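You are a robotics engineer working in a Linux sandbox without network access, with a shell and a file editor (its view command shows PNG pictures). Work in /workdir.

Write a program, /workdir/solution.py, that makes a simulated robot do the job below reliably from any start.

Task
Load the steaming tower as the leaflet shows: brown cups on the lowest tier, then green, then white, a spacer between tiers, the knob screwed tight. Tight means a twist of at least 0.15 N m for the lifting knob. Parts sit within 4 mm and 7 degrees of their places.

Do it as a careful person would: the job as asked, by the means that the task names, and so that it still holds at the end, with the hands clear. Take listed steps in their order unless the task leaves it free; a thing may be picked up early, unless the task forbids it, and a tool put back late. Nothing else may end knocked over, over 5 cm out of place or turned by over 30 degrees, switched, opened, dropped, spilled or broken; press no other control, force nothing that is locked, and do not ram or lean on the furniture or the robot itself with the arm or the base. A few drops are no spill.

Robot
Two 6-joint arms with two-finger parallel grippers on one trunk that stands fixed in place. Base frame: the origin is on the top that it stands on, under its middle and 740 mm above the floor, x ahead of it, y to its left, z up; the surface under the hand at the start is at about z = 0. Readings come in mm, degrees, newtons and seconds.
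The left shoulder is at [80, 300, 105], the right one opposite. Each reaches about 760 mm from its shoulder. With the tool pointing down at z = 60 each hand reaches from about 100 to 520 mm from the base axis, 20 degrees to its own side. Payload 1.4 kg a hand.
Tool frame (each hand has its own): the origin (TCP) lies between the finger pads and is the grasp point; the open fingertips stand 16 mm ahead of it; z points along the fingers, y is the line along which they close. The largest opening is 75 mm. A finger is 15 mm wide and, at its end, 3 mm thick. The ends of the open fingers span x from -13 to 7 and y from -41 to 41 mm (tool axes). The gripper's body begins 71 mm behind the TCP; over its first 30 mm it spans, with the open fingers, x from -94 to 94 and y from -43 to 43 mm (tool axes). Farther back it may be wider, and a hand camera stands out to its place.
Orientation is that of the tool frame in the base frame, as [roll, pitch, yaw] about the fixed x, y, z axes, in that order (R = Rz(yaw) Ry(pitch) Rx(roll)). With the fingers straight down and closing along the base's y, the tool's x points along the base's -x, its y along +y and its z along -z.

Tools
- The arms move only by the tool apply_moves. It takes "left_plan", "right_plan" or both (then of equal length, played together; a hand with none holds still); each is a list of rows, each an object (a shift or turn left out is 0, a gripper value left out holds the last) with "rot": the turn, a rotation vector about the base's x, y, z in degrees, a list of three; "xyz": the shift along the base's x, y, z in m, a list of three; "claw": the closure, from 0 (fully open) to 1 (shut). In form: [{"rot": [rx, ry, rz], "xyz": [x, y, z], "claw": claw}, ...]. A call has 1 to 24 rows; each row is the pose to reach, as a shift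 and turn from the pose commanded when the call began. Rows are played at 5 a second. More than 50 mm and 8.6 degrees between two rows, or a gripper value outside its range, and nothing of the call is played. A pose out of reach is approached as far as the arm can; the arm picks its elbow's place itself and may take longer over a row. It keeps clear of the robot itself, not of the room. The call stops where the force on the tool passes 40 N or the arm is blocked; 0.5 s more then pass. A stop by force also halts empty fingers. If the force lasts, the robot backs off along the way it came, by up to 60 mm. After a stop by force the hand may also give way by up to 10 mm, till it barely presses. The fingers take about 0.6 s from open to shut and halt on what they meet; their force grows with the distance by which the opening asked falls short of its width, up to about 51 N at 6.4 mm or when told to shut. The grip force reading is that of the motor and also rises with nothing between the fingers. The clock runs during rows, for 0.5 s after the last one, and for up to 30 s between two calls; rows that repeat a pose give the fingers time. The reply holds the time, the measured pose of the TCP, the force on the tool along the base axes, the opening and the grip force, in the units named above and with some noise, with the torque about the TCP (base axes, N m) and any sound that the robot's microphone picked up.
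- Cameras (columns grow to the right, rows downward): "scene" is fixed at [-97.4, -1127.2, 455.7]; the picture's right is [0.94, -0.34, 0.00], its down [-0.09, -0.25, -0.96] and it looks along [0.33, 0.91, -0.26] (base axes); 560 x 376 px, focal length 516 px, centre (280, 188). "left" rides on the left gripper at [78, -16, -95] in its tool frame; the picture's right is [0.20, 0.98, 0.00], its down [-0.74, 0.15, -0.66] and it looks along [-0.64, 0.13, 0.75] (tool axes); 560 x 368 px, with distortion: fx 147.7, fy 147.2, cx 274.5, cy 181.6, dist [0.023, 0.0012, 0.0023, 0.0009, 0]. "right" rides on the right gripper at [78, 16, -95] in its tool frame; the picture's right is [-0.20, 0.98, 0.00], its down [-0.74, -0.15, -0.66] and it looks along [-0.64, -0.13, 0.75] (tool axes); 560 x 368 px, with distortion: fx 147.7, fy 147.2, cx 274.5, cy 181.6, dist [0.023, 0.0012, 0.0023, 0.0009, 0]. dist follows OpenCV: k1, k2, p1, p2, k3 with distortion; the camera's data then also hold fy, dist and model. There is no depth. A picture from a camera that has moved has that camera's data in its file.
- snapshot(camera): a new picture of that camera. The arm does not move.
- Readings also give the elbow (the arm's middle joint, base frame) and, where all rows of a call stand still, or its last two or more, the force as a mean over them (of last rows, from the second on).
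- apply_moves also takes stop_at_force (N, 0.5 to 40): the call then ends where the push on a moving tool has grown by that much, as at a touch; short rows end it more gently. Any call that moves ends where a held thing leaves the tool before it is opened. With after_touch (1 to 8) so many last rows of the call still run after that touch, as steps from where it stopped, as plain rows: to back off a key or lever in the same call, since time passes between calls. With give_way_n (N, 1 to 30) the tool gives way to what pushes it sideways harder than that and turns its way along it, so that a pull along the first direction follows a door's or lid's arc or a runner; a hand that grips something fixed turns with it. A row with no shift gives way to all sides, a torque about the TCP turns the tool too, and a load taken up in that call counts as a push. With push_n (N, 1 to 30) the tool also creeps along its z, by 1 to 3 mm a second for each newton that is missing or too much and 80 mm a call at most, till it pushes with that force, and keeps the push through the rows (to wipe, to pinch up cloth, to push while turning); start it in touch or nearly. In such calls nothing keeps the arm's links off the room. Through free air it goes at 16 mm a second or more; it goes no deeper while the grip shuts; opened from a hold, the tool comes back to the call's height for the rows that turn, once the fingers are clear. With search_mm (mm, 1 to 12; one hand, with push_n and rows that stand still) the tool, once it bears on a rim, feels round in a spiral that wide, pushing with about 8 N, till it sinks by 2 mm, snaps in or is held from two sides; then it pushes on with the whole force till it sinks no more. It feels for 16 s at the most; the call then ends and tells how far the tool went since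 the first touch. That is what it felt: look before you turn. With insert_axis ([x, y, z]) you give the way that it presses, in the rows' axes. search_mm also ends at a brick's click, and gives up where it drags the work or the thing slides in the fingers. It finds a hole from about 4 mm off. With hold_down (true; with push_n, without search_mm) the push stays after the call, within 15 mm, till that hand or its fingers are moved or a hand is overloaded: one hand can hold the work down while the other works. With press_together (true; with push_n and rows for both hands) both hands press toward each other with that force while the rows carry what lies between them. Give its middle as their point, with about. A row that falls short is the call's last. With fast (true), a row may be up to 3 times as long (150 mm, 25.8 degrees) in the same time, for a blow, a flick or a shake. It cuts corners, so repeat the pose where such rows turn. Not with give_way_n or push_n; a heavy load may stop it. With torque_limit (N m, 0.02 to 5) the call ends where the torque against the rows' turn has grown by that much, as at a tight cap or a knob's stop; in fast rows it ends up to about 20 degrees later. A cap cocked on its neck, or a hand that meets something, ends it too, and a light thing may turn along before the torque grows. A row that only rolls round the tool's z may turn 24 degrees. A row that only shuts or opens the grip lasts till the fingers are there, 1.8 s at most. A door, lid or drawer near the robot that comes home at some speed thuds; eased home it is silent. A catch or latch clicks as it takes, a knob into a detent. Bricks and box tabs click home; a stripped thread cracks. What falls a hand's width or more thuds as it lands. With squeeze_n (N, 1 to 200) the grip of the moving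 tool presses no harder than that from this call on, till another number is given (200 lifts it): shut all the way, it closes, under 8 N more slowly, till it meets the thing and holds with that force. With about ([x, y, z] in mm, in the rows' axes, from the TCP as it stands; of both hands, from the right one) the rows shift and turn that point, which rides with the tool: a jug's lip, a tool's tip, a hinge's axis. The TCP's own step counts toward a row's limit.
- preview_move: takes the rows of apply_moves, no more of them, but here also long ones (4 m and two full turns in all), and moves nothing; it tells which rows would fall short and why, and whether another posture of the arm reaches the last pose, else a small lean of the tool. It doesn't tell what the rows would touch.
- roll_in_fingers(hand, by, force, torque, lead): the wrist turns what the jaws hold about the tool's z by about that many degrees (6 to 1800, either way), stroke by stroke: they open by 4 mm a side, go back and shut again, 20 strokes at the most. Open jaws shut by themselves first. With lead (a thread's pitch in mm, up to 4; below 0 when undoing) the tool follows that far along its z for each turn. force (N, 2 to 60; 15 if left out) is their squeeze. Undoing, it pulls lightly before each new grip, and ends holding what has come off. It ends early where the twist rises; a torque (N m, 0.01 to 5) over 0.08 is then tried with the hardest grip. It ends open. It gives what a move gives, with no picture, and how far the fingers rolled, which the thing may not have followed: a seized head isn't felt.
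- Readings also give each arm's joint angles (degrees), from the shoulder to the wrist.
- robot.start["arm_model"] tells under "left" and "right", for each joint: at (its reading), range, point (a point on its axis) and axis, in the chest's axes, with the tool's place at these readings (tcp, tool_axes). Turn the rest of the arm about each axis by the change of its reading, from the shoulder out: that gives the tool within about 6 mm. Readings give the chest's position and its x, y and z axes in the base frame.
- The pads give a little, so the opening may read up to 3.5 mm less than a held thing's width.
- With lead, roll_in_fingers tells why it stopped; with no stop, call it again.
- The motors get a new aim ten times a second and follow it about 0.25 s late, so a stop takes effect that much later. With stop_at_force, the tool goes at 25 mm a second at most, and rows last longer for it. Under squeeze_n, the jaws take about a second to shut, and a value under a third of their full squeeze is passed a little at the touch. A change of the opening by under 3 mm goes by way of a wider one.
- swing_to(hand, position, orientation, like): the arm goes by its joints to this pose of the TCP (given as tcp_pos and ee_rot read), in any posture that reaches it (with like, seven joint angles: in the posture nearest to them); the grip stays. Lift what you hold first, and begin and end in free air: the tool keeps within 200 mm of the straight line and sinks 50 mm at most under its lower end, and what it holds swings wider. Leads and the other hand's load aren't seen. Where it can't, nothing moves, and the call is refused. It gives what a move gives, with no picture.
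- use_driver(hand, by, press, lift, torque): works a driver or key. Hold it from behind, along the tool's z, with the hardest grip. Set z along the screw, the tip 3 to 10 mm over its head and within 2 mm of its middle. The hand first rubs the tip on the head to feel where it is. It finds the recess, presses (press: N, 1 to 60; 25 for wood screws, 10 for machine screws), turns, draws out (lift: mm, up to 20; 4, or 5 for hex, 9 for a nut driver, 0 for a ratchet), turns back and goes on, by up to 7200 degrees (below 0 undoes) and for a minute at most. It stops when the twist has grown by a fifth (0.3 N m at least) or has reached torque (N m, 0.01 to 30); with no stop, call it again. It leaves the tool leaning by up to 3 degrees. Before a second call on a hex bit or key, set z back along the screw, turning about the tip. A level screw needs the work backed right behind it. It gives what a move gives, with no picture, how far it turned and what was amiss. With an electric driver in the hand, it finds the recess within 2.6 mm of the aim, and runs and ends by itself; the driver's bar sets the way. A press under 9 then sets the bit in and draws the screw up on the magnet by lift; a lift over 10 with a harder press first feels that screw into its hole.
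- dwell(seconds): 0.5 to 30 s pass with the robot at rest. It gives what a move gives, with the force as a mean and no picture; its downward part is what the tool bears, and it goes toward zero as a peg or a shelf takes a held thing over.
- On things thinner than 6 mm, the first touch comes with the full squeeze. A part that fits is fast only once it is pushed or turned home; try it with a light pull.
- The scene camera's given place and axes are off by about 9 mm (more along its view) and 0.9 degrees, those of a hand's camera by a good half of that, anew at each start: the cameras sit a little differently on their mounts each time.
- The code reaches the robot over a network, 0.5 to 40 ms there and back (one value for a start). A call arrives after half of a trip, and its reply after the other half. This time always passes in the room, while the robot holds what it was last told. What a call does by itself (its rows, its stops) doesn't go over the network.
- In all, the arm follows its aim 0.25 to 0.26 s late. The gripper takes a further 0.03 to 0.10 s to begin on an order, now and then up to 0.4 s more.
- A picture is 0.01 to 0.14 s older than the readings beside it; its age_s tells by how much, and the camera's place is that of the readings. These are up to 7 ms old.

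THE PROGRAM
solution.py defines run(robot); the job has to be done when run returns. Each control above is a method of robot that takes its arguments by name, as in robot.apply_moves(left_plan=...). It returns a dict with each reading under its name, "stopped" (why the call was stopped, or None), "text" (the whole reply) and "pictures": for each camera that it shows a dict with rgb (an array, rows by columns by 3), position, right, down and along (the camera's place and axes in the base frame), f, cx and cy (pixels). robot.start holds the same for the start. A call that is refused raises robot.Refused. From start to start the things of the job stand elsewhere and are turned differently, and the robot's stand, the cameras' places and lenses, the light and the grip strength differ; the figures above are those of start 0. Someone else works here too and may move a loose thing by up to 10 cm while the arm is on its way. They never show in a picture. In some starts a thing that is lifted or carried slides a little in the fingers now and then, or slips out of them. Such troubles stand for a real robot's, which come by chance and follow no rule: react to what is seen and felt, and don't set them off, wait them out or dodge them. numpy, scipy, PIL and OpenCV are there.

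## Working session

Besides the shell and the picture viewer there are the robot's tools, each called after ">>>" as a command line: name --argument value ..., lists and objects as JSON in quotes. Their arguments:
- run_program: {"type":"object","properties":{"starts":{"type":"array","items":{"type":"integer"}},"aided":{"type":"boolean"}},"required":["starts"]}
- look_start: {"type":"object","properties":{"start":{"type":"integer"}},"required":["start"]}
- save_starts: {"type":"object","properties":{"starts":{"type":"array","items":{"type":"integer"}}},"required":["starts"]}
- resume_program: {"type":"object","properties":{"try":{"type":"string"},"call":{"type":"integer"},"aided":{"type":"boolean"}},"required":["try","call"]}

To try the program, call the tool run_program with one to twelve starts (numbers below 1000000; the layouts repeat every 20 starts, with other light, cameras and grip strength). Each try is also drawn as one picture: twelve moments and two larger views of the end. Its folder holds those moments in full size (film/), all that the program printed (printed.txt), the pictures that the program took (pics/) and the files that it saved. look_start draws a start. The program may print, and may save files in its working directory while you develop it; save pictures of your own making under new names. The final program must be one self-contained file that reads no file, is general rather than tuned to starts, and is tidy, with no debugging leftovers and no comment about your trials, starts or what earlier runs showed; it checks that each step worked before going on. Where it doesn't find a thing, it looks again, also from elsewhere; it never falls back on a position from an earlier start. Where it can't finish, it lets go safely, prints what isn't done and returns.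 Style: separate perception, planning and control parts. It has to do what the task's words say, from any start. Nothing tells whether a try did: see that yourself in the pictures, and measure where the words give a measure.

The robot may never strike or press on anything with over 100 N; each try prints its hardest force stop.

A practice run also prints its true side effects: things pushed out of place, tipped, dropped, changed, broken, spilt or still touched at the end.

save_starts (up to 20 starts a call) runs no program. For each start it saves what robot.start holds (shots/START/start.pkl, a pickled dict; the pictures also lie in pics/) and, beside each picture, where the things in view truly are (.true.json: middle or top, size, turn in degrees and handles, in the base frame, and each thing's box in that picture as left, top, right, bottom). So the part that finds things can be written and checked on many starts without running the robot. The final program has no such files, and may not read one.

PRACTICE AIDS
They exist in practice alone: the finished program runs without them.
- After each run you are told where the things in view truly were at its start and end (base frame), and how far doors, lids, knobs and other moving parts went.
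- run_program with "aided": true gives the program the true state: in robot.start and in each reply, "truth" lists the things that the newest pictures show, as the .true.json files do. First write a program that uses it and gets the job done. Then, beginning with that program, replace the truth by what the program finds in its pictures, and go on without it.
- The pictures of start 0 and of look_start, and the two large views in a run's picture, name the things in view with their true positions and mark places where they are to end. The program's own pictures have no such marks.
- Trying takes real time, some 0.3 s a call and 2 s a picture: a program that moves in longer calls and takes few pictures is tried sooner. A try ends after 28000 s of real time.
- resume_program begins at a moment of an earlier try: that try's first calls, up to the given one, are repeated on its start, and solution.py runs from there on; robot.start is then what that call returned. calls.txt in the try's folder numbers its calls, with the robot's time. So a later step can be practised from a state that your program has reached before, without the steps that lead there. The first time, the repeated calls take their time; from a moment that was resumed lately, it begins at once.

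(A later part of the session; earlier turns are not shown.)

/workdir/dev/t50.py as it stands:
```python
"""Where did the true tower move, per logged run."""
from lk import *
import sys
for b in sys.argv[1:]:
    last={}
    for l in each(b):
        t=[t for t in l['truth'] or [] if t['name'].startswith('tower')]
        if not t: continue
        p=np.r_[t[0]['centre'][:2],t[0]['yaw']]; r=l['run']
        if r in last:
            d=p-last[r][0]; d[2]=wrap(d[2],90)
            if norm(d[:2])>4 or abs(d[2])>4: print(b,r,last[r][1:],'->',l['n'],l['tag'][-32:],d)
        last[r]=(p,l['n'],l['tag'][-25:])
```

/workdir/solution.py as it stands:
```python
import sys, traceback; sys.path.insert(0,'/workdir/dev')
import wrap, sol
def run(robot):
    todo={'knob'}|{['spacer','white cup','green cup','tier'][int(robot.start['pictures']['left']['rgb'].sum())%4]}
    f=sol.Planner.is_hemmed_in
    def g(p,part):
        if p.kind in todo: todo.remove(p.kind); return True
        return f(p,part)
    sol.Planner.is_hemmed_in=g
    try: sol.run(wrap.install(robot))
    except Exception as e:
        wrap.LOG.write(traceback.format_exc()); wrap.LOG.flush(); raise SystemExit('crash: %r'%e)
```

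>>> run_program --starts '[253,254,255,256,257,258,259,260,261,262,263,272]' --aided true

```text
start 253: the program ran to its end; ended at 1429 s after 898 calls; force stops 0; side effects: none; picture: runs/023_start253/film.png
truly, at the start (base frame, mm): tower base middle [238.0, 43.0, 66.0], turned 3.0 degrees; bean cake cup middle [335.0, -267.0, 13.0], turned 145.0 degrees; bean cake cup middle [253.0, -86.0, 13.0], turned -88.0 degrees; bean cake cup middle [507.0, -181.0, 13.0], turned 5.0 degrees; bean cake cup middle [417.0, -182.0, 13.0], turned -121.0 degrees; tier spacer middle [314.0, 172.0, 13.0], turned -111.0 degrees; cup tier middle [439.0, 235.0, 9.0], turned -81.0 degrees; pandan cake cup middle [180.0, -275.0, 13.0], turned 41.0 degrees; pandan cake cup middle [469.0, -22.0, 13.0], turned 2.0 degrees; pandan cake cup middle [335.0, -180.0, 13.0], turned 98.0 degrees; pandan cake cup middle [543.0, -274.0, 13.0], turned 79.0 degrees; tier spacer middle [261.0, 180.0, 13.0], turned -34.0 degrees; cup tier middle [410.0, 453.0, 9.0], turned -74.0 degrees; shrimp cake cup middle [464.0, -267.0, 13.0], turned -84.0 degrees; shrimp cake cup middle [335.0, -97.0, 13.0], turned 51.0 degrees; shrimp cake cup middle [144.0, -144.0, 13.0], turned -73.0 degrees
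truly, at the end (base frame, mm): tower base middle [238.0, 44.0, 66.0], turned 2.0 degrees; cup tier middle [237.0, 44.0, 67.0], turned -88.0 degrees; cup tier middle [237.0, 44.0, 110.0], turned -178.0 degrees; shrimp cake cup middle [188.0, 42.0, 106.0], turned -37.0 degrees; shrimp cake cup middle [240.0, -5.0, 106.0], turned 61.0 degrees; shrimp cake cup middle [287.0, 45.0, 106.0], turned -163.0 degrees; shrimp cake cup middle [235.0, 94.0, 106.0], turned -21.0 degrees; lifting knob middle [238.0, 44.0, 133.0], turned -52.0 degrees; long slat middle [347.0, -482.0, 17.0], turned 0.0 degrees; long slat middle [351.0, -434.0, 17.0], turned 1.0 degrees; long slat middle [343.0, -530.0, 17.0], turned -1.0 degrees; end slat middle [333.0, -380.0, 15.0], turned 0.0 degrees; mould board middle [333.0, -700.0, 13.0], turned -90.0 degrees; folded orange t-shirt middle [266.0, 805.0, 31.0], turned -89.0 degrees; folded orange t-shirt middle [258.0, 797.0, 10.0], turned -91.0 degrees
Step 4: the brown cup has left the fingers.
Step 4: the brown cup has left the fingers.
Step 7: the green cup has left the fingers.
Step 8: the green cup has left the fingers.
Step 15: the white cup has left the fingers.
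The tower is loaded and its knob is tight.

start 254: the program ran to its end; ended at 1246 s after 799 calls; force stops 0; side effects: none; picture: runs/023_start254/film.png
truly, at the start (base frame, mm): tower base middle [321.0, 43.0, 66.0], turned -89.0 degrees; bean cake cup middle [333.0, -302.0, 13.0], turned 151.0 degrees; bean cake cup middle [161.0, 22.0, 13.0], turned -104.0 degrees; bean cake cup middle [499.0, -180.0, 13.0], turned 20.0 degrees; bean cake cup middle [417.0, -182.0, 13.0], turned -121.0 degrees; tier spacer middle [235.0, 182.0, 13.0], turned -94.0 degrees; cup tier middle [438.0, 250.0, 9.0], turned -78.0 degrees; pandan cake cup middle [217.0, -280.0, 13.0], turned 36.0 degrees; pandan cake cup middle [499.0, -97.0, 13.0], turned -27.0 degrees; pandan cake cup middle [245.0, -92.0, 13.0], turned 73.0 degrees; pandan cake cup middle [628.0, -204.0, 13.0], turned 84.0 degrees; cup tier middle [221.0, 391.0, 9.0], turned -78.0 degrees; shrimp cake cup middle [472.0, -273.0, 13.0], turned -69.0 degrees; shrimp cake cup middle [335.0, -97.0, 13.0], turned 51.0 degrees; shrimp cake cup middle [145.0, -135.0, 13.0], turned -57.0 degrees; shrimp cake cup middle [487.0, -20.0, 13.0], turned 180.0 degrees
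truly, at the end (base frame, mm): tower base middle [320.0, 43.0, 66.0], turned -90.0 degrees; cup tier middle [320.0, 43.0, 67.0], turned -90.0 degrees; cup tier middle [320.0, 42.0, 110.0], turned -91.0 degrees; shrimp cake cup middle [319.0, -7.0, 106.0], turned 35.0 degrees; shrimp cake cup middle [269.0, 43.0, 106.0], turned -122.0 degrees; shrimp cake cup middle [321.0, 93.0, 106.0], turned -156.0 degrees; shrimp cake cup middle [369.0, 41.0, 106.0], turned 67.0 degrees; lifting knob middle [320.0, 43.0, 133.0], turned -153.0 degrees; long slat middle [347.0, -482.0, 17.0], turned 0.0 degrees; long slat middle [351.0, -434.0, 17.0], turned 1.0 degrees; end slat middle [333.0, -380.0, 15.0], turned 0.0 degrees; long slat middle [343.0, -530.0, 17.0], turned -1.0 degrees; mould board middle [333.0, -700.0, 13.0], turned -90.0 degrees; folded orange t-shirt middle [266.0, 805.0, 31.0], turned -89.0 degrees; folded orange t-shirt middle [258.0, 797.0, 10.0], turned -91.0 degrees
The tower is loaded and its knob is tight.

start 255: the program ran to its end; ended at 1112 s after 740 calls; force stops 0; side effects: none; picture: runs/023_start255/film.png
truly, at the start (base frame, mm): tower base middle [313.0, -150.0, 66.0], turned -90.0 degrees; bean cake cup middle [333.0, -481.0, 13.0], turned 140.0 degrees; bean cake cup middle [138.0, -168.0, 13.0], turned -52.0 degrees; bean cake cup middle [534.0, -393.0, 13.0], turned 5.0 degrees; bean cake cup middle [417.0, -382.0, 13.0], turned -121.0 degrees; tier spacer middle [307.0, -38.0, 13.0], turned 3.0 degrees; cup tier middle [438.0, 50.0, 9.0], turned -78.0 degrees; pandan cake cup middle [146.0, -388.0, 13.0], turned -21.0 degrees; pandan cake cup middle [454.0, -210.0, 13.0], turned 2.0 degrees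; pandan cake cup middle [335.0, -380.0, 13.0], turned 98.0 degrees; pandan cake cup middle [516.0, -499.0, 13.0], turned -19.0 degrees; tier spacer middle [252.0, -30.0, 13.0], turned -123.0 degrees; cup tier middle [341.0, 219.0, 9.0], turned -127.0 degrees; shrimp cake cup middle [435.0, -478.0, 13.0], turned -82.0 degrees; shrimp cake cup middle [281.0, -292.0, 13.0], turned 40.0 degrees; shrimp cake cup middle [234.0, -397.0, 13.0], turned -30.0 degrees
truly, at the end (base frame, mm): tower base middle [312.0, -150.0, 66.0], turned -90.0 degrees; bean cake cup middle [262.0, -152.0, 20.0], turned -115.0 degrees; cup tier middle [312.0, -151.0, 67.0], turned 180.0 degrees; pandan cake cup middle [261.0, -152.0, 63.0], turned -14.0 degrees; pandan cake cup middle [312.0, -101.0, 63.0], turned -37.0 degrees; pandan cake cup middle [361.0, -151.0, 63.0], turned 136.0 degrees; tier spacer middle [311.0, -151.0, 89.0], turned 119.0 degrees; cup tier middle [312.0, -151.0, 110.0], turned 179.0 degrees; shrimp cake cup middle [261.0, -151.0, 106.0], turned -24.0 degrees; shrimp cake cup middle [311.0, -201.0, 106.0], turned 92.0 degrees; shrimp cake cup middle [313.0, -101.0, 106.0], turned 36.0 degrees; shrimp cake cup middle [362.0, -151.0, 106.0], turned -147.0 degrees; lifting knob middle [312.0, -150.0, 133.0], turned 175.0 degrees; folded orange t-shirt middle [266.0, 605.0, 31.0], turned -89.0 degrees; end slat middle [333.0, -580.0, 15.0], turned 0.0 degrees; long slat middle [351.0, -634.0, 17.0], turned 1.0 degrees
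Step 5: the spacer is not where it was.
Step 8: the hand does not get to its place.
The tower is loaded and its knob is tight.

start 256: the program ran to its end; ended at 1109 s after 725 calls; force stops 0; side effects: none; picture: runs/023_start256/film.png
truly, at the start (base frame, mm): tower base middle [308.0, -47.0, 66.0], turned -89.0 degrees; bean cake cup middle [335.0, -367.0, 13.0], turned 145.0 degrees; bean cake cup middle [173.0, -138.0, 13.0], turned -62.0 degrees; bean cake cup middle [507.0, -287.0, 13.0], turned -7.0 degrees; bean cake cup middle [417.0, -282.0, 13.0], turned -121.0 degrees; tier spacer middle [135.0, -67.0, 13.0], turned -122.0 degrees; cup tier middle [438.0, 150.0, 9.0], turned -78.0 degrees; pandan cake cup middle [162.0, -305.0, 13.0], turned -27.0 degrees; pandan cake cup middle [499.0, -197.0, 13.0], turned -27.0 degrees; pandan cake cup middle [335.0, -280.0, 13.0], turned 98.0 degrees; pandan cake cup middle [519.0, -399.0, 13.0], turned 77.0 degrees; tier spacer middle [249.0, 65.0, 13.0], turned -121.0 degrees; cup tier middle [262.0, 314.0, 9.0], turned -105.0 degrees; shrimp cake cup middle [423.0, -383.0, 13.0], turned -62.0 degrees; shrimp cake cup middle [325.0, -180.0, 13.0], turned 27.0 degrees; shrimp cake cup middle [250.0, -287.0, 13.0], turned -44.0 degrees
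truly, at the end (base frame, mm): tower base middle [308.0, -47.0, 66.0], turned -89.0 degrees; bean cake cup middle [308.0, 4.0, 20.0], turned -61.0 degrees; bean cake cup middle [258.0, -48.0, 20.0], turned -141.0 degrees; cup tier middle [308.0, -47.0, 67.0], turned -90.0 degrees; pandan cake cup middle [307.0, -98.0, 63.0], turned -4.0 degrees; pandan cake cup middle [308.0, 2.0, 63.0], turned -5.0 degrees; pandan cake cup middle [357.0, -47.0, 63.0], turned 136.0 degrees; pandan cake cup middle [257.0, -48.0, 63.0], turned -140.0 degrees; cup tier middle [308.0, -47.0, 110.0], turned -87.0 degrees; shrimp cake cup middle [358.0, -44.0, 106.0], turned 91.0 degrees; shrimp cake cup middle [306.0, 2.0, 106.0], turned -159.0 degrees; shrimp cake cup middle [311.0, -96.0, 106.0], turned -4.0 degrees; shrimp cake cup middle [259.0, -48.0, 106.0], turned -129.0 degrees; lifting knob middle [308.0, -47.0, 133.0], turned -56.0 degrees; end slat middle [333.0, -480.0, 15.0], turned 0.0 degrees; long slat middle [351.0, -534.0, 17.0], turned 1.0 degrees
The tower is loaded and its knob is tight.

start 257: the program ran to its end; ended at 1355 s after 831 calls; force stops 0; side effects: none; picture: runs/023_start257/film.png
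truly, at the start (base frame, mm): tower base middle [313.0, -50.0, 66.0], turned -90.0 degrees; bean cake cup middle [335.0, -367.0, 13.0], turned 145.0 degrees; bean cake cup middle [156.0, -84.0, 13.0], turned -57.0 degrees; bean cake cup middle [499.0, -280.0, 13.0], turned 20.0 degrees; bean cake cup middle [417.0, -282.0, 13.0], turned -121.0 degrees; tier spacer middle [266.0, 73.0, 13.0], turned -125.0 degrees; cup tier middle [438.0, 150.0, 9.0], turned -78.0 degrees; pandan cake cup middle [242.0, -408.0, 13.0], turned 0.0 degrees; pandan cake cup middle [493.0, -183.0, 13.0], turned -162.0 degrees; pandan cake cup middle [335.0, -280.0, 13.0], turned 98.0 degrees; pandan cake cup middle [584.0, -306.0, 13.0], turned 66.0 degrees; tier spacer middle [198.0, 117.0, 13.0], turned -100.0 degrees; cup tier middle [252.0, 263.0, 9.0], turned -73.0 degrees; shrimp cake cup middle [481.0, -391.0, 13.0], turned -91.0 degrees; shrimp cake cup middle [320.0, -186.0, 13.0], turned 52.0 degrees; shrimp cake cup middle [227.0, -203.0, 13.0], turned 81.0 degrees
truly, at the end (base frame, mm): tower base middle [312.0, -51.0, 66.0], turned -93.0 degrees; bean cake cup middle [262.0, -49.0, 20.0], turned -105.0 degrees; bean cake cup middle [313.0, -1.0, 20.0], turned 147.0 degrees; cup tier middle [312.0, -50.0, 67.0], turned -92.0 degrees; pandan cake cup middle [261.0, -49.0, 63.0], turned 57.0 degrees; pandan cake cup middle [314.0, 0.0, 63.0], turned 121.0 degrees; pandan cake cup middle [361.0, -53.0, 63.0], turned 134.0 degrees; pandan cake cup middle [309.0, -101.0, 63.0], turned 168.0 degrees; cup tier middle [312.0, -51.0, 110.0], turned 177.0 degrees; shrimp cake cup middle [316.0, 0.0, 106.0], turned -27.0 degrees; shrimp cake cup middle [363.0, -55.0, 106.0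], turned 48.0 degrees; shrimp cake cup middle [262.0, -49.0, 106.0], turned 146.0 degrees; shrimp cake cup middle [308.0, -101.0, 106.0], turned -161.0 degrees; lifting knob middle [312.0, -51.0, 133.0], turned -156.0 degrees; end slat middle [333.0, -480.0, 15.0], turned 0.0 degrees; long slat middle [351.0, -534.0, 17.0], turned 1.0 degrees
Step 1: the brown cup has left the fingers.
Step 5: the spacer has left the fingers.
Step 6: the spacer has left the fingers.
Step 11: the hand does not get to its place.
The tower is loaded and its knob is tight.

start 258: the program ran to its end; ended at 1156 s after 746 calls; force stops 0; side effects: none; picture: runs/023_start258/film.png
truly, at the start (base frame, mm): tower base middle [337.0, -54.0, 66.0], turned -93.0 degrees; bean cake cup middle [335.0, -377.0, 13.0], turned -43.0 degrees; bean cake cup middle [168.0, -175.0, 13.0], turned -76.0 degrees; bean cake cup middle [499.0, -280.0, 13.0], turned 20.0 degrees; bean cake cup middle [417.0, -282.0, 13.0], turned -121.0 degrees; tier spacer middle [142.0, -18.0, 13.0], turned -99.0 degrees; cup tier middle [402.0, 149.0, 9.0], turned -83.0 degrees; pandan cake cup middle [202.0, -398.0, 13.0], turned 15.0 degrees; pandan cake cup middle [499.0, -197.0, 13.0], turned -27.0 degrees; pandan cake cup middle [335.0, -277.0, 13.0], turned 93.0 degrees; pandan cake cup middle [605.0, -330.0, 13.0], turned 92.0 degrees; tier spacer middle [144.0, 96.0, 13.0], turned 55.0 degrees; cup tier middle [219.0, 350.0, 9.0], turned 179.0 degrees; shrimp cake cup middle [463.0, -379.0, 13.0], turned -42.0 degrees; shrimp cake cup middle [299.0, -193.0, 13.0], turned 59.0 degrees; shrimp cake cup middle [205.0, -263.0, 13.0], turned -71.0 degrees
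truly, at the end (base frame, mm): tower base middle [336.0, -54.0, 66.0], turned -96.0 degrees; bean cake cup middle [286.0, -50.0, 20.0], turned 87.0 degrees; bean cake cup middle [341.0, -5.0, 20.0], turned 173.0 degrees; cup tier middle [336.0, -54.0, 110.0], turned -4.0 degrees; pandan cake cup middle [330.0, -104.0, 63.0], turned 131.0 degrees; pandan cake cup middle [285.0, -50.0, 63.0], turned 87.0 degrees; pandan cake cup middle [340.0, -5.0, 63.0], turned 133.0 degrees; pandan cake cup middle [385.0, -58.0, 63.0], turned 163.0 degrees; cup tier middle [336.0, -54.0, 67.0], turned -95.0 degrees; shrimp cake cup middle [341.0, -4.0, 106.0], turned -76.0 degrees; shrimp cake cup middle [387.0, -59.0, 106.0], turned 40.0 degrees; shrimp cake cup middle [286.0, -51.0, 106.0], turned -15.0 degrees; shrimp cake cup middle [334.0, -103.0, 106.0], turned -157.0 degrees; lifting knob middle [336.0, -54.0, 133.0], turned 137.0 degrees; end slat middle [333.0, -480.0, 15.0], turned 0.0 degrees; long slat middle [351.0, -534.0, 17.0], turned 1.0 degrees
Step 4: the brown cup has left the fingers.
The tower is loaded and its knob is tight.

start 259: the program ran to its end; ended at 1111 s after 749 calls; force stops 0; side effects: none; picture: runs/023_start259/film.png
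truly, at the start (base frame, mm): tower base middle [228.0, -56.0, 66.0], turned 89.0 degrees; bean cake cup middle [335.0, -367.0, 13.0], turned 145.0 degrees; bean cake cup middle [208.0, -189.0, 13.0], turned -101.0 degrees; bean cake cup middle [524.0, -286.0, 13.0], turned 12.0 degrees; bean cake cup middle [417.0, -282.0, 13.0], turned -121.0 degrees; tier spacer middle [274.0, 67.0, 13.0], turned -52.0 degrees; cup tier middle [432.0, 141.0, 9.0], turned -84.0 degrees; pandan cake cup middle [156.0, -287.0, 13.0], turned -19.0 degrees; pandan cake cup middle [499.0, -197.0, 13.0], turned -27.0 degrees; pandan cake cup middle [335.0, -280.0, 13.0], turned 98.0 degrees; pandan cake cup middle [540.0, -385.0, 13.0], turned 78.0 degrees; tier spacer middle [178.0, 86.0, 13.0], turned -56.0 degrees; cup tier middle [274.0, 311.0, 9.0], turned -105.0 degrees; shrimp cake cup middle [456.0, -365.0, 13.0], turned -89.0 degrees; shrimp cake cup middle [335.0, -197.0, 13.0], turned 51.0 degrees; shrimp cake cup middle [248.0, -284.0, 13.0], turned -45.0 degrees
truly, at the end (base frame, mm): tower base middle [228.0, -55.0, 66.0], turned 88.0 degrees; bean cake cup middle [230.0, -4.0, 20.0], turned -49.0 degrees; bean cake cup middle [179.0, -55.0, 20.0], turned -15.0 degrees; cup tier middle [228.0, -56.0, 67.0], turned -92.0 degrees; pandan cake cup middle [178.0, -56.0, 63.0], turned 122.0 degrees; pandan cake cup middle [279.0, -57.0, 63.0], turned -96.0 degrees; pandan cake cup middle [230.0, -6.0, 63.0], turned 164.0 degrees; cup tier middle [228.0, -55.0, 110.0], turned -91.0 degrees; shrimp cake cup middle [277.0, -56.0, 106.0], turned -30.0 degrees; shrimp cake cup middle [229.0, -4.0, 106.0], turned 87.0 degrees; shrimp cake cup middle [179.0, -53.0, 106.0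], turned 0.0 degrees; shrimp cake cup middle [226.0, -106.0, 106.0], turned -160.0 degrees; lifting knob middle [228.0, -55.0, 133.0], turned 171.0 degrees; end slat middle [333.0, -480.0, 15.0], turned 0.0 degrees; long slat middle [351.0, -534.0, 17.0], turned 1.0 degrees; long slat middle [347.0, -582.0, 17.0], turned 0.0 degrees
The tower is loaded and its knob is tight.

start 260: the program ran to its end; ended at 1171 s after 733 calls; force stops 0; side effects: none; picture: runs/023_start260/film.png
truly, at the start (base frame, mm): tower base middle [234.0, 51.0, 66.0], turned 90.0 degrees; bean cake cup middle [333.0, -291.0, 13.0], turned 136.0 degrees; bean cake cup middle [212.0, -85.0, 13.0], turned -82.0 degrees; bean cake cup middle [499.0, -180.0, 13.0], turned 20.0 degrees; bean cake cup middle [417.0, -182.0, 13.0], turned -121.0 degrees; tier spacer middle [351.0, 104.0, 13.0], turned -79.0 degrees; cup tier middle [428.0, 238.0, 9.0], turned -79.0 degrees; pandan cake cup middle [175.0, -285.0, 13.0], turned 3.0 degrees; pandan cake cup middle [497.0, -88.0, 13.0], turned 9.0 degrees; pandan cake cup middle [335.0, -180.0, 13.0], turned 98.0 degrees; pandan cake cup middle [578.0, -240.0, 13.0], turned 85.0 degrees; cup tier middle [207.0, 411.0, 9.0], turned 1.0 degrees; shrimp cake cup middle [450.0, -306.0, 13.0], turned -63.0 degrees; shrimp cake cup middle [375.0, -14.0, 13.0], turned 58.0 degrees; shrimp cake cup middle [195.0, -178.0, 13.0], turned -4.0 degrees; shrimp cake cup middle [417.0, -95.0, 13.0], turned -168.0 degrees
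truly, at the end (base frame, mm): tower base middle [234.0, 51.0, 66.0], turned 90.0 degrees; bean cake cup middle [284.0, 52.0, 20.0], turned -171.0 degrees; bean cake cup middle [234.0, 1.0, 20.0], turned -74.0 degrees; bean cake cup middle [184.0, 50.0, 20.0], turned -16.0 degrees; cup tier middle [234.0, 50.0, 67.0], turned -90.0 degrees; pandan cake cup middle [183.0, 50.0, 63.0], turned 63.0 degrees; pandan cake cup middle [234.0, -1.0, 63.0], turned -58.0 degrees; pandan cake cup middle [283.0, 51.0, 63.0], turned 46.0 degrees; cup tier middle [234.0, 51.0, 110.0], turned -91.0 degrees; shrimp cake cup middle [283.0, 50.0, 106.0], turned -116.0 degrees; shrimp cake cup middle [235.0, 100.0, 106.0], turned -168.0 degrees; shrimp cake cup middle [234.0, 1.0, 106.0], turned 3.0 degrees; shrimp cake cup middle [184.0, 52.0, 106.0], turned -146.0 degrees; lifting knob middle [234.0, 51.0, 133.0], turned -143.0 degrees; long slat middle [347.0, -482.0, 17.0], turned 0.0 degrees; long slat middle [343.0, -530.0, 17.0], turned -1.0 degrees
The tower is loaded and its knob is tight.

start 261: the program ran to its end; ended at 1036 s after 695 calls; force stops 0; side effects: none; picture: runs/023_start261/film.png
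truly, at the start (base frame, mm): tower base middle [303.0, -155.0, 66.0], turned -91.0 degrees; bean cake cup middle [335.0, -467.0, 13.0], turned 145.0 degrees; bean cake cup middle [173.0, -255.0, 13.0], turned -102.0 degrees; bean cake cup middle [501.0, -377.0, 13.0], turned 2.0 degrees; bean cake cup middle [417.0, -382.0, 13.0], turned -121.0 degrees; tier spacer middle [308.0, -8.0, 13.0], turned -63.0 degrees; cup tier middle [437.0, 49.0, 9.0], turned -80.0 degrees; pandan cake cup middle [201.0, -448.0, 13.0], turned 29.0 degrees; pandan cake cup middle [499.0, -297.0, 13.0], turned -27.0 degrees; pandan cake cup middle [329.0, -382.0, 13.0], turned 94.0 degrees; pandan cake cup middle [515.0, -488.0, 13.0], turned 31.0 degrees; tier spacer middle [220.0, -37.0, 13.0], turned -100.0 degrees; cup tier middle [198.0, 160.0, 9.0], turned -97.0 degrees; shrimp cake cup middle [423.0, -468.0, 13.0], turned -71.0 degrees; shrimp cake cup middle [335.0, -297.0, 13.0], turned 51.0 degrees; shrimp cake cup middle [201.0, -342.0, 13.0], turned -96.0 degrees
truly, at the end (base frame, mm): tower base middle [303.0, -155.0, 66.0], turned -92.0 degrees; bean cake cup middle [304.0, -106.0, 20.0], turned -149.0 degrees; bean cake cup middle [254.0, -153.0, 20.0], turned 16.0 degrees; cup tier middle [304.0, -155.0, 110.0], turned -92.0 degrees; pandan cake cup middle [253.0, -155.0, 63.0], turned 95.0 degrees; pandan cake cup middle [305.0, -105.0, 63.0], turned 146.0 degrees; cup tier middle [304.0, -155.0, 67.0], turned 178.0 degrees; shrimp cake cup middle [355.0, -157.0, 106.0], turned -27.0 degrees; shrimp cake cup middle [253.0, -154.0, 106.0], turned -153.0 degrees; shrimp cake cup middle [303.0, -205.0, 106.0], turned -16.0 degrees; shrimp cake cup middle [305.0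, -106.0, 106.0], turned -147.0 degrees; lifting knob middle [303.0, -155.0, 133.0], turned -170.0 degrees; folded orange t-shirt middle [266.0, 605.0, 31.0], turned -89.0 degrees; folded orange t-shirt middle [258.0, 597.0, 10.0], turned -91.0 degrees; end slat middle [333.0, -580.0, 15.0], turned 0.0 degrees; long slat middle [351.0, -634.0, 17.0], turned 1.0 degrees
The tower is loaded and its knob is tight.

start 262: the program ran to its end; ended at 1099 s after 717 calls; force stops 0; side effects: none; picture: runs/023_start262/film.png
truly, at the start (base frame, mm): tower base middle [212.0, -154.0, 66.0], turned 93.0 degrees; bean cake cup middle [335.0, -467.0, 13.0], turned 145.0 degrees; bean cake cup middle [353.0, -199.0, 13.0], turned -99.0 degrees; bean cake cup middle [499.0, -380.0, 13.0], turned 20.0 degrees; bean cake cup middle [417.0, -382.0, 13.0], turned -121.0 degrees; tier spacer middle [254.0, -41.0, 13.0], turned -91.0 degrees; cup tier middle [401.0, -35.0, 9.0], turned -92.0 degrees; pandan cake cup middle [147.0, -453.0, 13.0], turned -25.0 degrees; pandan cake cup middle [499.0, -297.0, 13.0], turned -27.0 degrees; pandan cake cup middle [337.0, -387.0, 13.0], turned 95.0 degrees; pandan cake cup middle [512.0, -508.0, 13.0], turned 87.0 degrees; tier spacer middle [180.0, 33.0, 13.0], turned -82.0 degrees; cup tier middle [423.0, 208.0, 9.0], turned 31.0 degrees; shrimp cake cup middle [428.0, -493.0, 13.0], turned -56.0 degrees; shrimp cake cup middle [252.0, -291.0, 13.0], turned 31.0 degrees; shrimp cake cup middle [159.0, -365.0, 13.0], turned -72.0 degrees
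truly, at the end (base frame, mm): tower base middle [212.0, -154.0, 66.0], turned 92.0 degrees; bean cake cup middle [261.0, -152.0, 20.0], turned -81.0 degrees; bean cake cup middle [210.0, -104.0, 20.0], turned 173.0 degrees; bean cake cup middle [162.0, -157.0, 20.0], turned 16.0 degrees; cup tier middle [211.0, -154.0, 67.0], turned -88.0 degrees; pandan cake cup middle [260.0, -153.0, 63.0], turned 88.0 degrees; pandan cake cup middle [160.0, -157.0, 63.0], turned 142.0 degrees; pandan cake cup middle [208.0, -104.0, 63.0], turned 44.0 degrees; tier spacer middle [211.0, -154.0, 89.0], turned -109.0 degrees; cup tier middle [211.0, -154.0, 110.0], turned 1.0 degrees; shrimp cake cup middle [212.0, -204.0, 106.0], turned 6.0 degrees; shrimp cake cup middle [209.0, -104.0, 106.0], turned -155.0 degrees; shrimp cake cup middle [260.0, -153.0, 106.0], turned 35.0 degrees; shrimp cake cup middle [160.0, -156.0, 106.0], turned -135.0 degrees; lifting knob middle [212.0, -154.0, 133.0], turned -96.0 degrees; folded orange t-shirt middle [266.0, 605.0, 31.0], turned -89.0 degrees
The tower is loaded and its knob is tight.

start 263: the program ran to its end; ended at 1103 s after 732 calls; force stops 0; side effects: none; picture: runs/023_start263/film.png
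truly, at the start (base frame, mm): tower base middle [322.0, -53.0, 66.0], turned -89.0 degrees; bean cake cup middle [335.0, -367.0, 13.0], turned 145.0 degrees; bean cake cup middle [190.0, -188.0, 13.0], turned -107.0 degrees; bean cake cup middle [499.0, -280.0, 13.0], turned 20.0 degrees; bean cake cup middle [417.0, -282.0, 13.0], turned -121.0 degrees; tier spacer middle [216.0, 72.0, 13.0], turned -56.0 degrees; cup tier middle [408.0, 151.0, 9.0], turned -73.0 degrees; pandan cake cup middle [149.0, -346.0, 13.0], turned -9.0 degrees; pandan cake cup middle [499.0, -197.0, 13.0], turned -27.0 degrees; pandan cake cup middle [335.0, -280.0, 13.0], turned 98.0 degrees; pandan cake cup middle [532.0, -390.0, 13.0], turned 44.0 degrees; cup tier middle [293.0, 367.0, 9.0], turned 2.0 degrees; shrimp cake cup middle [424.0, -400.0, 13.0], turned -98.0 degrees; shrimp cake cup middle [335.0, -197.0, 13.0], turned 51.0 degrees; shrimp cake cup middle [245.0, -304.0, 13.0], turned -44.0 degrees; shrimp cake cup middle [417.0, -195.0, 13.0], turned -168.0 degrees
truly, at the end (base frame, mm): tower base middle [321.0, -53.0, 66.0], turned -90.0 degrees; bean cake cup middle [271.0, -54.0, 20.0], turned -72.0 degrees; bean cake cup middle [321.0, -4.0, 20.0], turned -84.0 degrees; cup tier middle [321.0, -53.0, 110.0], turned 0.0 degrees; pandan cake cup middle [322.0, -103.0, 63.0], turned 23.0 degrees; pandan cake cup middle [371.0, -51.0, 63.0], turned -176.0 degrees; pandan cake cup middle [320.0, -2.0, 63.0], turned 144.0 degrees; pandan cake cup middle [270.0, -55.0, 63.0], turned -164.0 degrees; cup tier middle [321.0, -53.0, 67.0], turned -88.0 degrees; shrimp cake cup middle [321.0, -104.0, 106.0], turned -39.0 degrees; shrimp cake cup middle [370.0, -55.0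, 106.0], turned 28.0 degrees; shrimp cake cup middle [321.0, -5.0, 106.0], turned -82.0 degrees; shrimp cake cup middle [270.0, -54.0, 106.0], turned -130.0 degrees; lifting knob middle [321.0, -53.0, 133.0], turned -153.0 degrees; end slat middle [333.0, -480.0, 15.0], turned 0.0 degrees; long slat middle [351.0, -534.0, 17.0], turned 1.0 degrees
Step 10: the hand does not get to its place.
The tower is loaded and its knob is tight.

start 272: the program ran to its end; ended at 1292 s after 833 calls; force stops 0; side effects: none; picture: runs/023_start272/film.png
truly, at the start (base frame, mm): tower base middle [313.0, 150.0, 66.0], turned -90.0 degrees; bean cake cup middle [335.0, -167.0, 13.0], turned 145.0 degrees; bean cake cup middle [137.0, 94.0, 13.0], turned -90.0 degrees; bean cake cup middle [499.0, -80.0, 13.0], turned 20.0 degrees; bean cake cup middle [417.0, -82.0, 13.0], turned -121.0 degrees; tier spacer middle [218.0, 260.0, 13.0], turned -109.0 degrees; cup tier middle [437.0, 352.0, 9.0], turned -80.0 degrees; pandan cake cup middle [132.0, -166.0, 13.0], turned 3.0 degrees; pandan cake cup middle [499.0, 3.0, 13.0], turned -27.0 degrees; pandan cake cup middle [335.0, -80.0, 13.0], turned 98.0 degrees; pandan cake cup middle [503.0, -170.0, 13.0], turned -21.0 degrees; tier spacer middle [304.0, 311.0, 13.0], turned -65.0 degrees; cup tier middle [287.0, 513.0, 9.0], turned -98.0 degrees; shrimp cake cup middle [422.0, -184.0, 13.0], turned -88.0 degrees; shrimp cake cup middle [315.0, 7.0, 13.0], turned 44.0 degrees; shrimp cake cup middle [186.0, 15.0, 13.0], turned -12.0 degrees
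truly, at the end (base frame, mm): tower base middle [337.0, 195.0, 66.0], turned -93.0 degrees; bean cake cup middle [334.0, 146.0, 20.0], turned 74.0 degrees; bean cake cup middle [288.0, 199.0, 20.0], turned -6.0 degrees; cup tier middle [337.0, 196.0, 67.0], turned -94.0 degrees; pandan cake cup middle [287.0, 199.0, 63.0], turned 11.0 degrees; pandan cake cup middle [334.0, 146.0, 63.0], turned 169.0 degrees; cup tier middle [337.0, 195.0, 110.0], turned -95.0 degrees; shrimp cake cup middle [332.0, 146.0, 106.0], turned -10.0 degrees; shrimp cake cup middle [286.0, 201.0, 106.0], turned 84.0 degrees; shrimp cake cup middle [387.0, 191.0, 106.0], turned 59.0 degrees; shrimp cake cup middle [341.0, 245.0, 106.0], turned -31.0 degrees; lifting knob middle [337.0, 195.0, 133.0], turned -121.0 degrees; long slat middle [343.0, -430.0, 17.0], turned -1.0 degrees; long slat middle [347.0, -382.0, 17.0], turned 0.0 degrees; mould board middle [333.0, -600.0, 13.0], turned -90.0 degrees; long slat middle [351.0, -334.0, 17.0], turned 1.0 degrees
Step 12: the tier has left the fingers.
The tower is loaded and its knob is tight.
```

```bash
cd /workdir/dev; cat build.py; python build.py x; wc -l ../solution.py sol.py; awk 'length>120' ../solution.py; diff ../solution.py build_022.py | head -200; python unused.py
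```

```text
import glob,sys
def text(): return ''.join(open(f).read() for f in sorted(glob.glob('/workdir/src/*.py'))).rstrip()+'\n'
if __name__=='__main__':
    open('/workdir/dev/sol.py','w').write(text())
    if len(sys.argv)>1: open('/workdir/solution.py','w').write(text())
  2389 ../solution.py
  2389 sol.py
  4778 total
95,97d94
< CUPS = ("brown cup", "green cup", "white cup")
< LEAFLET = [CUPS[0]] * 4 + ["spacer", "tier"] + [CUPS[1]] * 4 + ["spacer", "tier"] + [CUPS[2]] * 4 + ["knob"]
< 
99a97
> CUPS = ("brown cup", "green cup", "white cup")
985,993d982
<     def foresee(self, kind):
<         """The world as it will be when the last part of a kind is due."""
<         future = copy.copy(self)
<         tower = future.tower = copy.deepcopy(self.tower)
<         while kind in LEAFLET[len(tower.stack) + 1:]:
<             due = LEAFLET[len(tower.stack)]
<             tower.stack.append(Part(due, tower.seats(due)[0]))
<         return future
< 
1222d1210
< HAND_ROOM = 135.0   # from the post: beyond this, the tower does not keep a hand from a part
1501,1502c1489,1490
< def free_places(space, kind, count, hands, near=(), aloof=0.0):
<     """Roomy places on the table, so far from the post, those first that suit some hands and are near some points."""
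---
> def free_places(space, kind, count, hands, near=()):
>     """Roomy places on the table, those first that suit some hands and are near some points."""
1504,1505c1492
<     for centre, least in ((0, 130), (space.post, aloof + RADIUS[kind]), *((shoulder(hand), 205) for hand in SIDE)):
<         points = points[norm((points - centre)[:, :2]) > least]
---
>     points = points[np.all([norm(points) > 130, *(norm((points - shoulder(hand))[:, :2]) > 205 for hand in SIDE)], 0)]
1592,1594c1579
<                 relay = self.relay(part, {hand: picks[hand, part] for hand in self.models},
<                                    {hand: ends[hand, k] for hand in self.models})
<                 best = min(best, relay, key=lambda move: move.cost)
---
>                 best = min(best, self.relay(part, k, picks, ends), key=lambda move: move.cost)
1599,1600c1584,1585
<     def relay(self, part, picks, ends, aloof=0.0):
<         """A transfer to a place on the table, so far from the tower, from where a second one reaches the seat."""
---
>     def relay(self, part, seat, picks, ends):
>         """A transfer to a place on the table from where a second one reaches the seat."""
1602,1603c1587,1588
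<         hands = [*self.models, min(self.models, key=lambda hand: picks[hand].min())]
<         for place in free_places(Space(self.world, [part]), self.kind, 8, hands, aloof=aloof):
---
>         hands = [*self.models, min(self.models, key=lambda hand: picks[hand, part].min())]
>         for place in free_places(Space(self.world, [part]), self.kind, 8, hands):
1608c1593
<                 onward = min(self.transfer(hand, part, turned[hand] + ends[hand]).cost for hand in self.models)
---
>                 onward = min(self.transfer(hand, part, turned[hand] + ends[hand, seat]).cost for hand in self.models)
1610c1595
<                     costs = picks[hand] + self.best_ending(turned[hand]) + onward + 12
---
>                     costs = picks[hand, part] + self.best_ending(turned[hand]) + onward + 12
1615,1634d1599
<     def is_hemmed_in(self, part):
<         """Whether a part stands so near the tower that, were it a little off, no hand could get down to it."""
<         def is_lost(off):
<             return all(np.isinf(self.table_costs(hand, shift(*off) @ part.pose, [part]).min()) for hand in self.models)
< 
<         near = norm((self.world.tower.pose - part.pose)[:2, 3]) < HAND_ROOM + RADIUS[self.kind]
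<         return near and any(map(is_lost, 6 * compass(4)))
< 
< 
< def plan_clearing(world, models, failed):
<     """A transfer that takes a part away before the growing tower hems it in; None if there is none."""
<     for kind in dict.fromkeys(LEAFLET):
<         now, later = Planner(world, models, kind, failed), Planner(world.foresee(kind), models, kind)
<         for part in filter(later.is_hemmed_in, world.sure(kind)):
<             picks = {hand: now.pick_costs(hand, part) for hand in models}
<             move = now.relay(part, picks, dict.fromkeys(models, 0.0), HAND_ROOM)
<             if np.isfinite(move.cost):
<                 return move
<     return None
< 
1925a1891,1892
> LEAFLET = ([CUPS[0]] * 4 + ["spacer", "tier"] + [CUPS[1]] * 4 + ["spacer", "tier"] + [CUPS[2]] * 4 + ["knob"])
> 
1931c1898
< TRIES = 16      # for each step of the leaflet
---
> TRIES = 10      # for each step of the leaflet
2230,2231c2197,2198
<                 arm.settle(self.over(arm, seat, 20), 1.5, tries=3, lean=10 * DEG)
<                 arm.settle(self.over(arm, seat, 8), 1.0, tries=3, lean=6 * DEG)
---
>                 arm.settle(self.over(arm, seat, 20), 1.5, tries=3)
>                 arm.settle(self.over(arm, seat, 8), 1.0, tries=3)
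2315,2316c2282
<             clearing = kind == "tier" and plan_clearing(self.world, self.models, self.failed)
<             self.transfer(clearing or Planner(self.world, self.models, kind, self.failed).choose())
---
>             self.transfer(Planner(self.world, self.models, kind, self.failed).choose())
def run
```

```bash
cd /workdir/dev; python t50.py 023 2>&1 | tail -60; ls ../runs | tail -15
```

```text
022_start250
022_start251
022_start252
023_start253
023_start254
023_start255
023_start256
023_start257
023_start258
023_start259
023_start260
023_start261
023_start262
023_start263
023_start272
```

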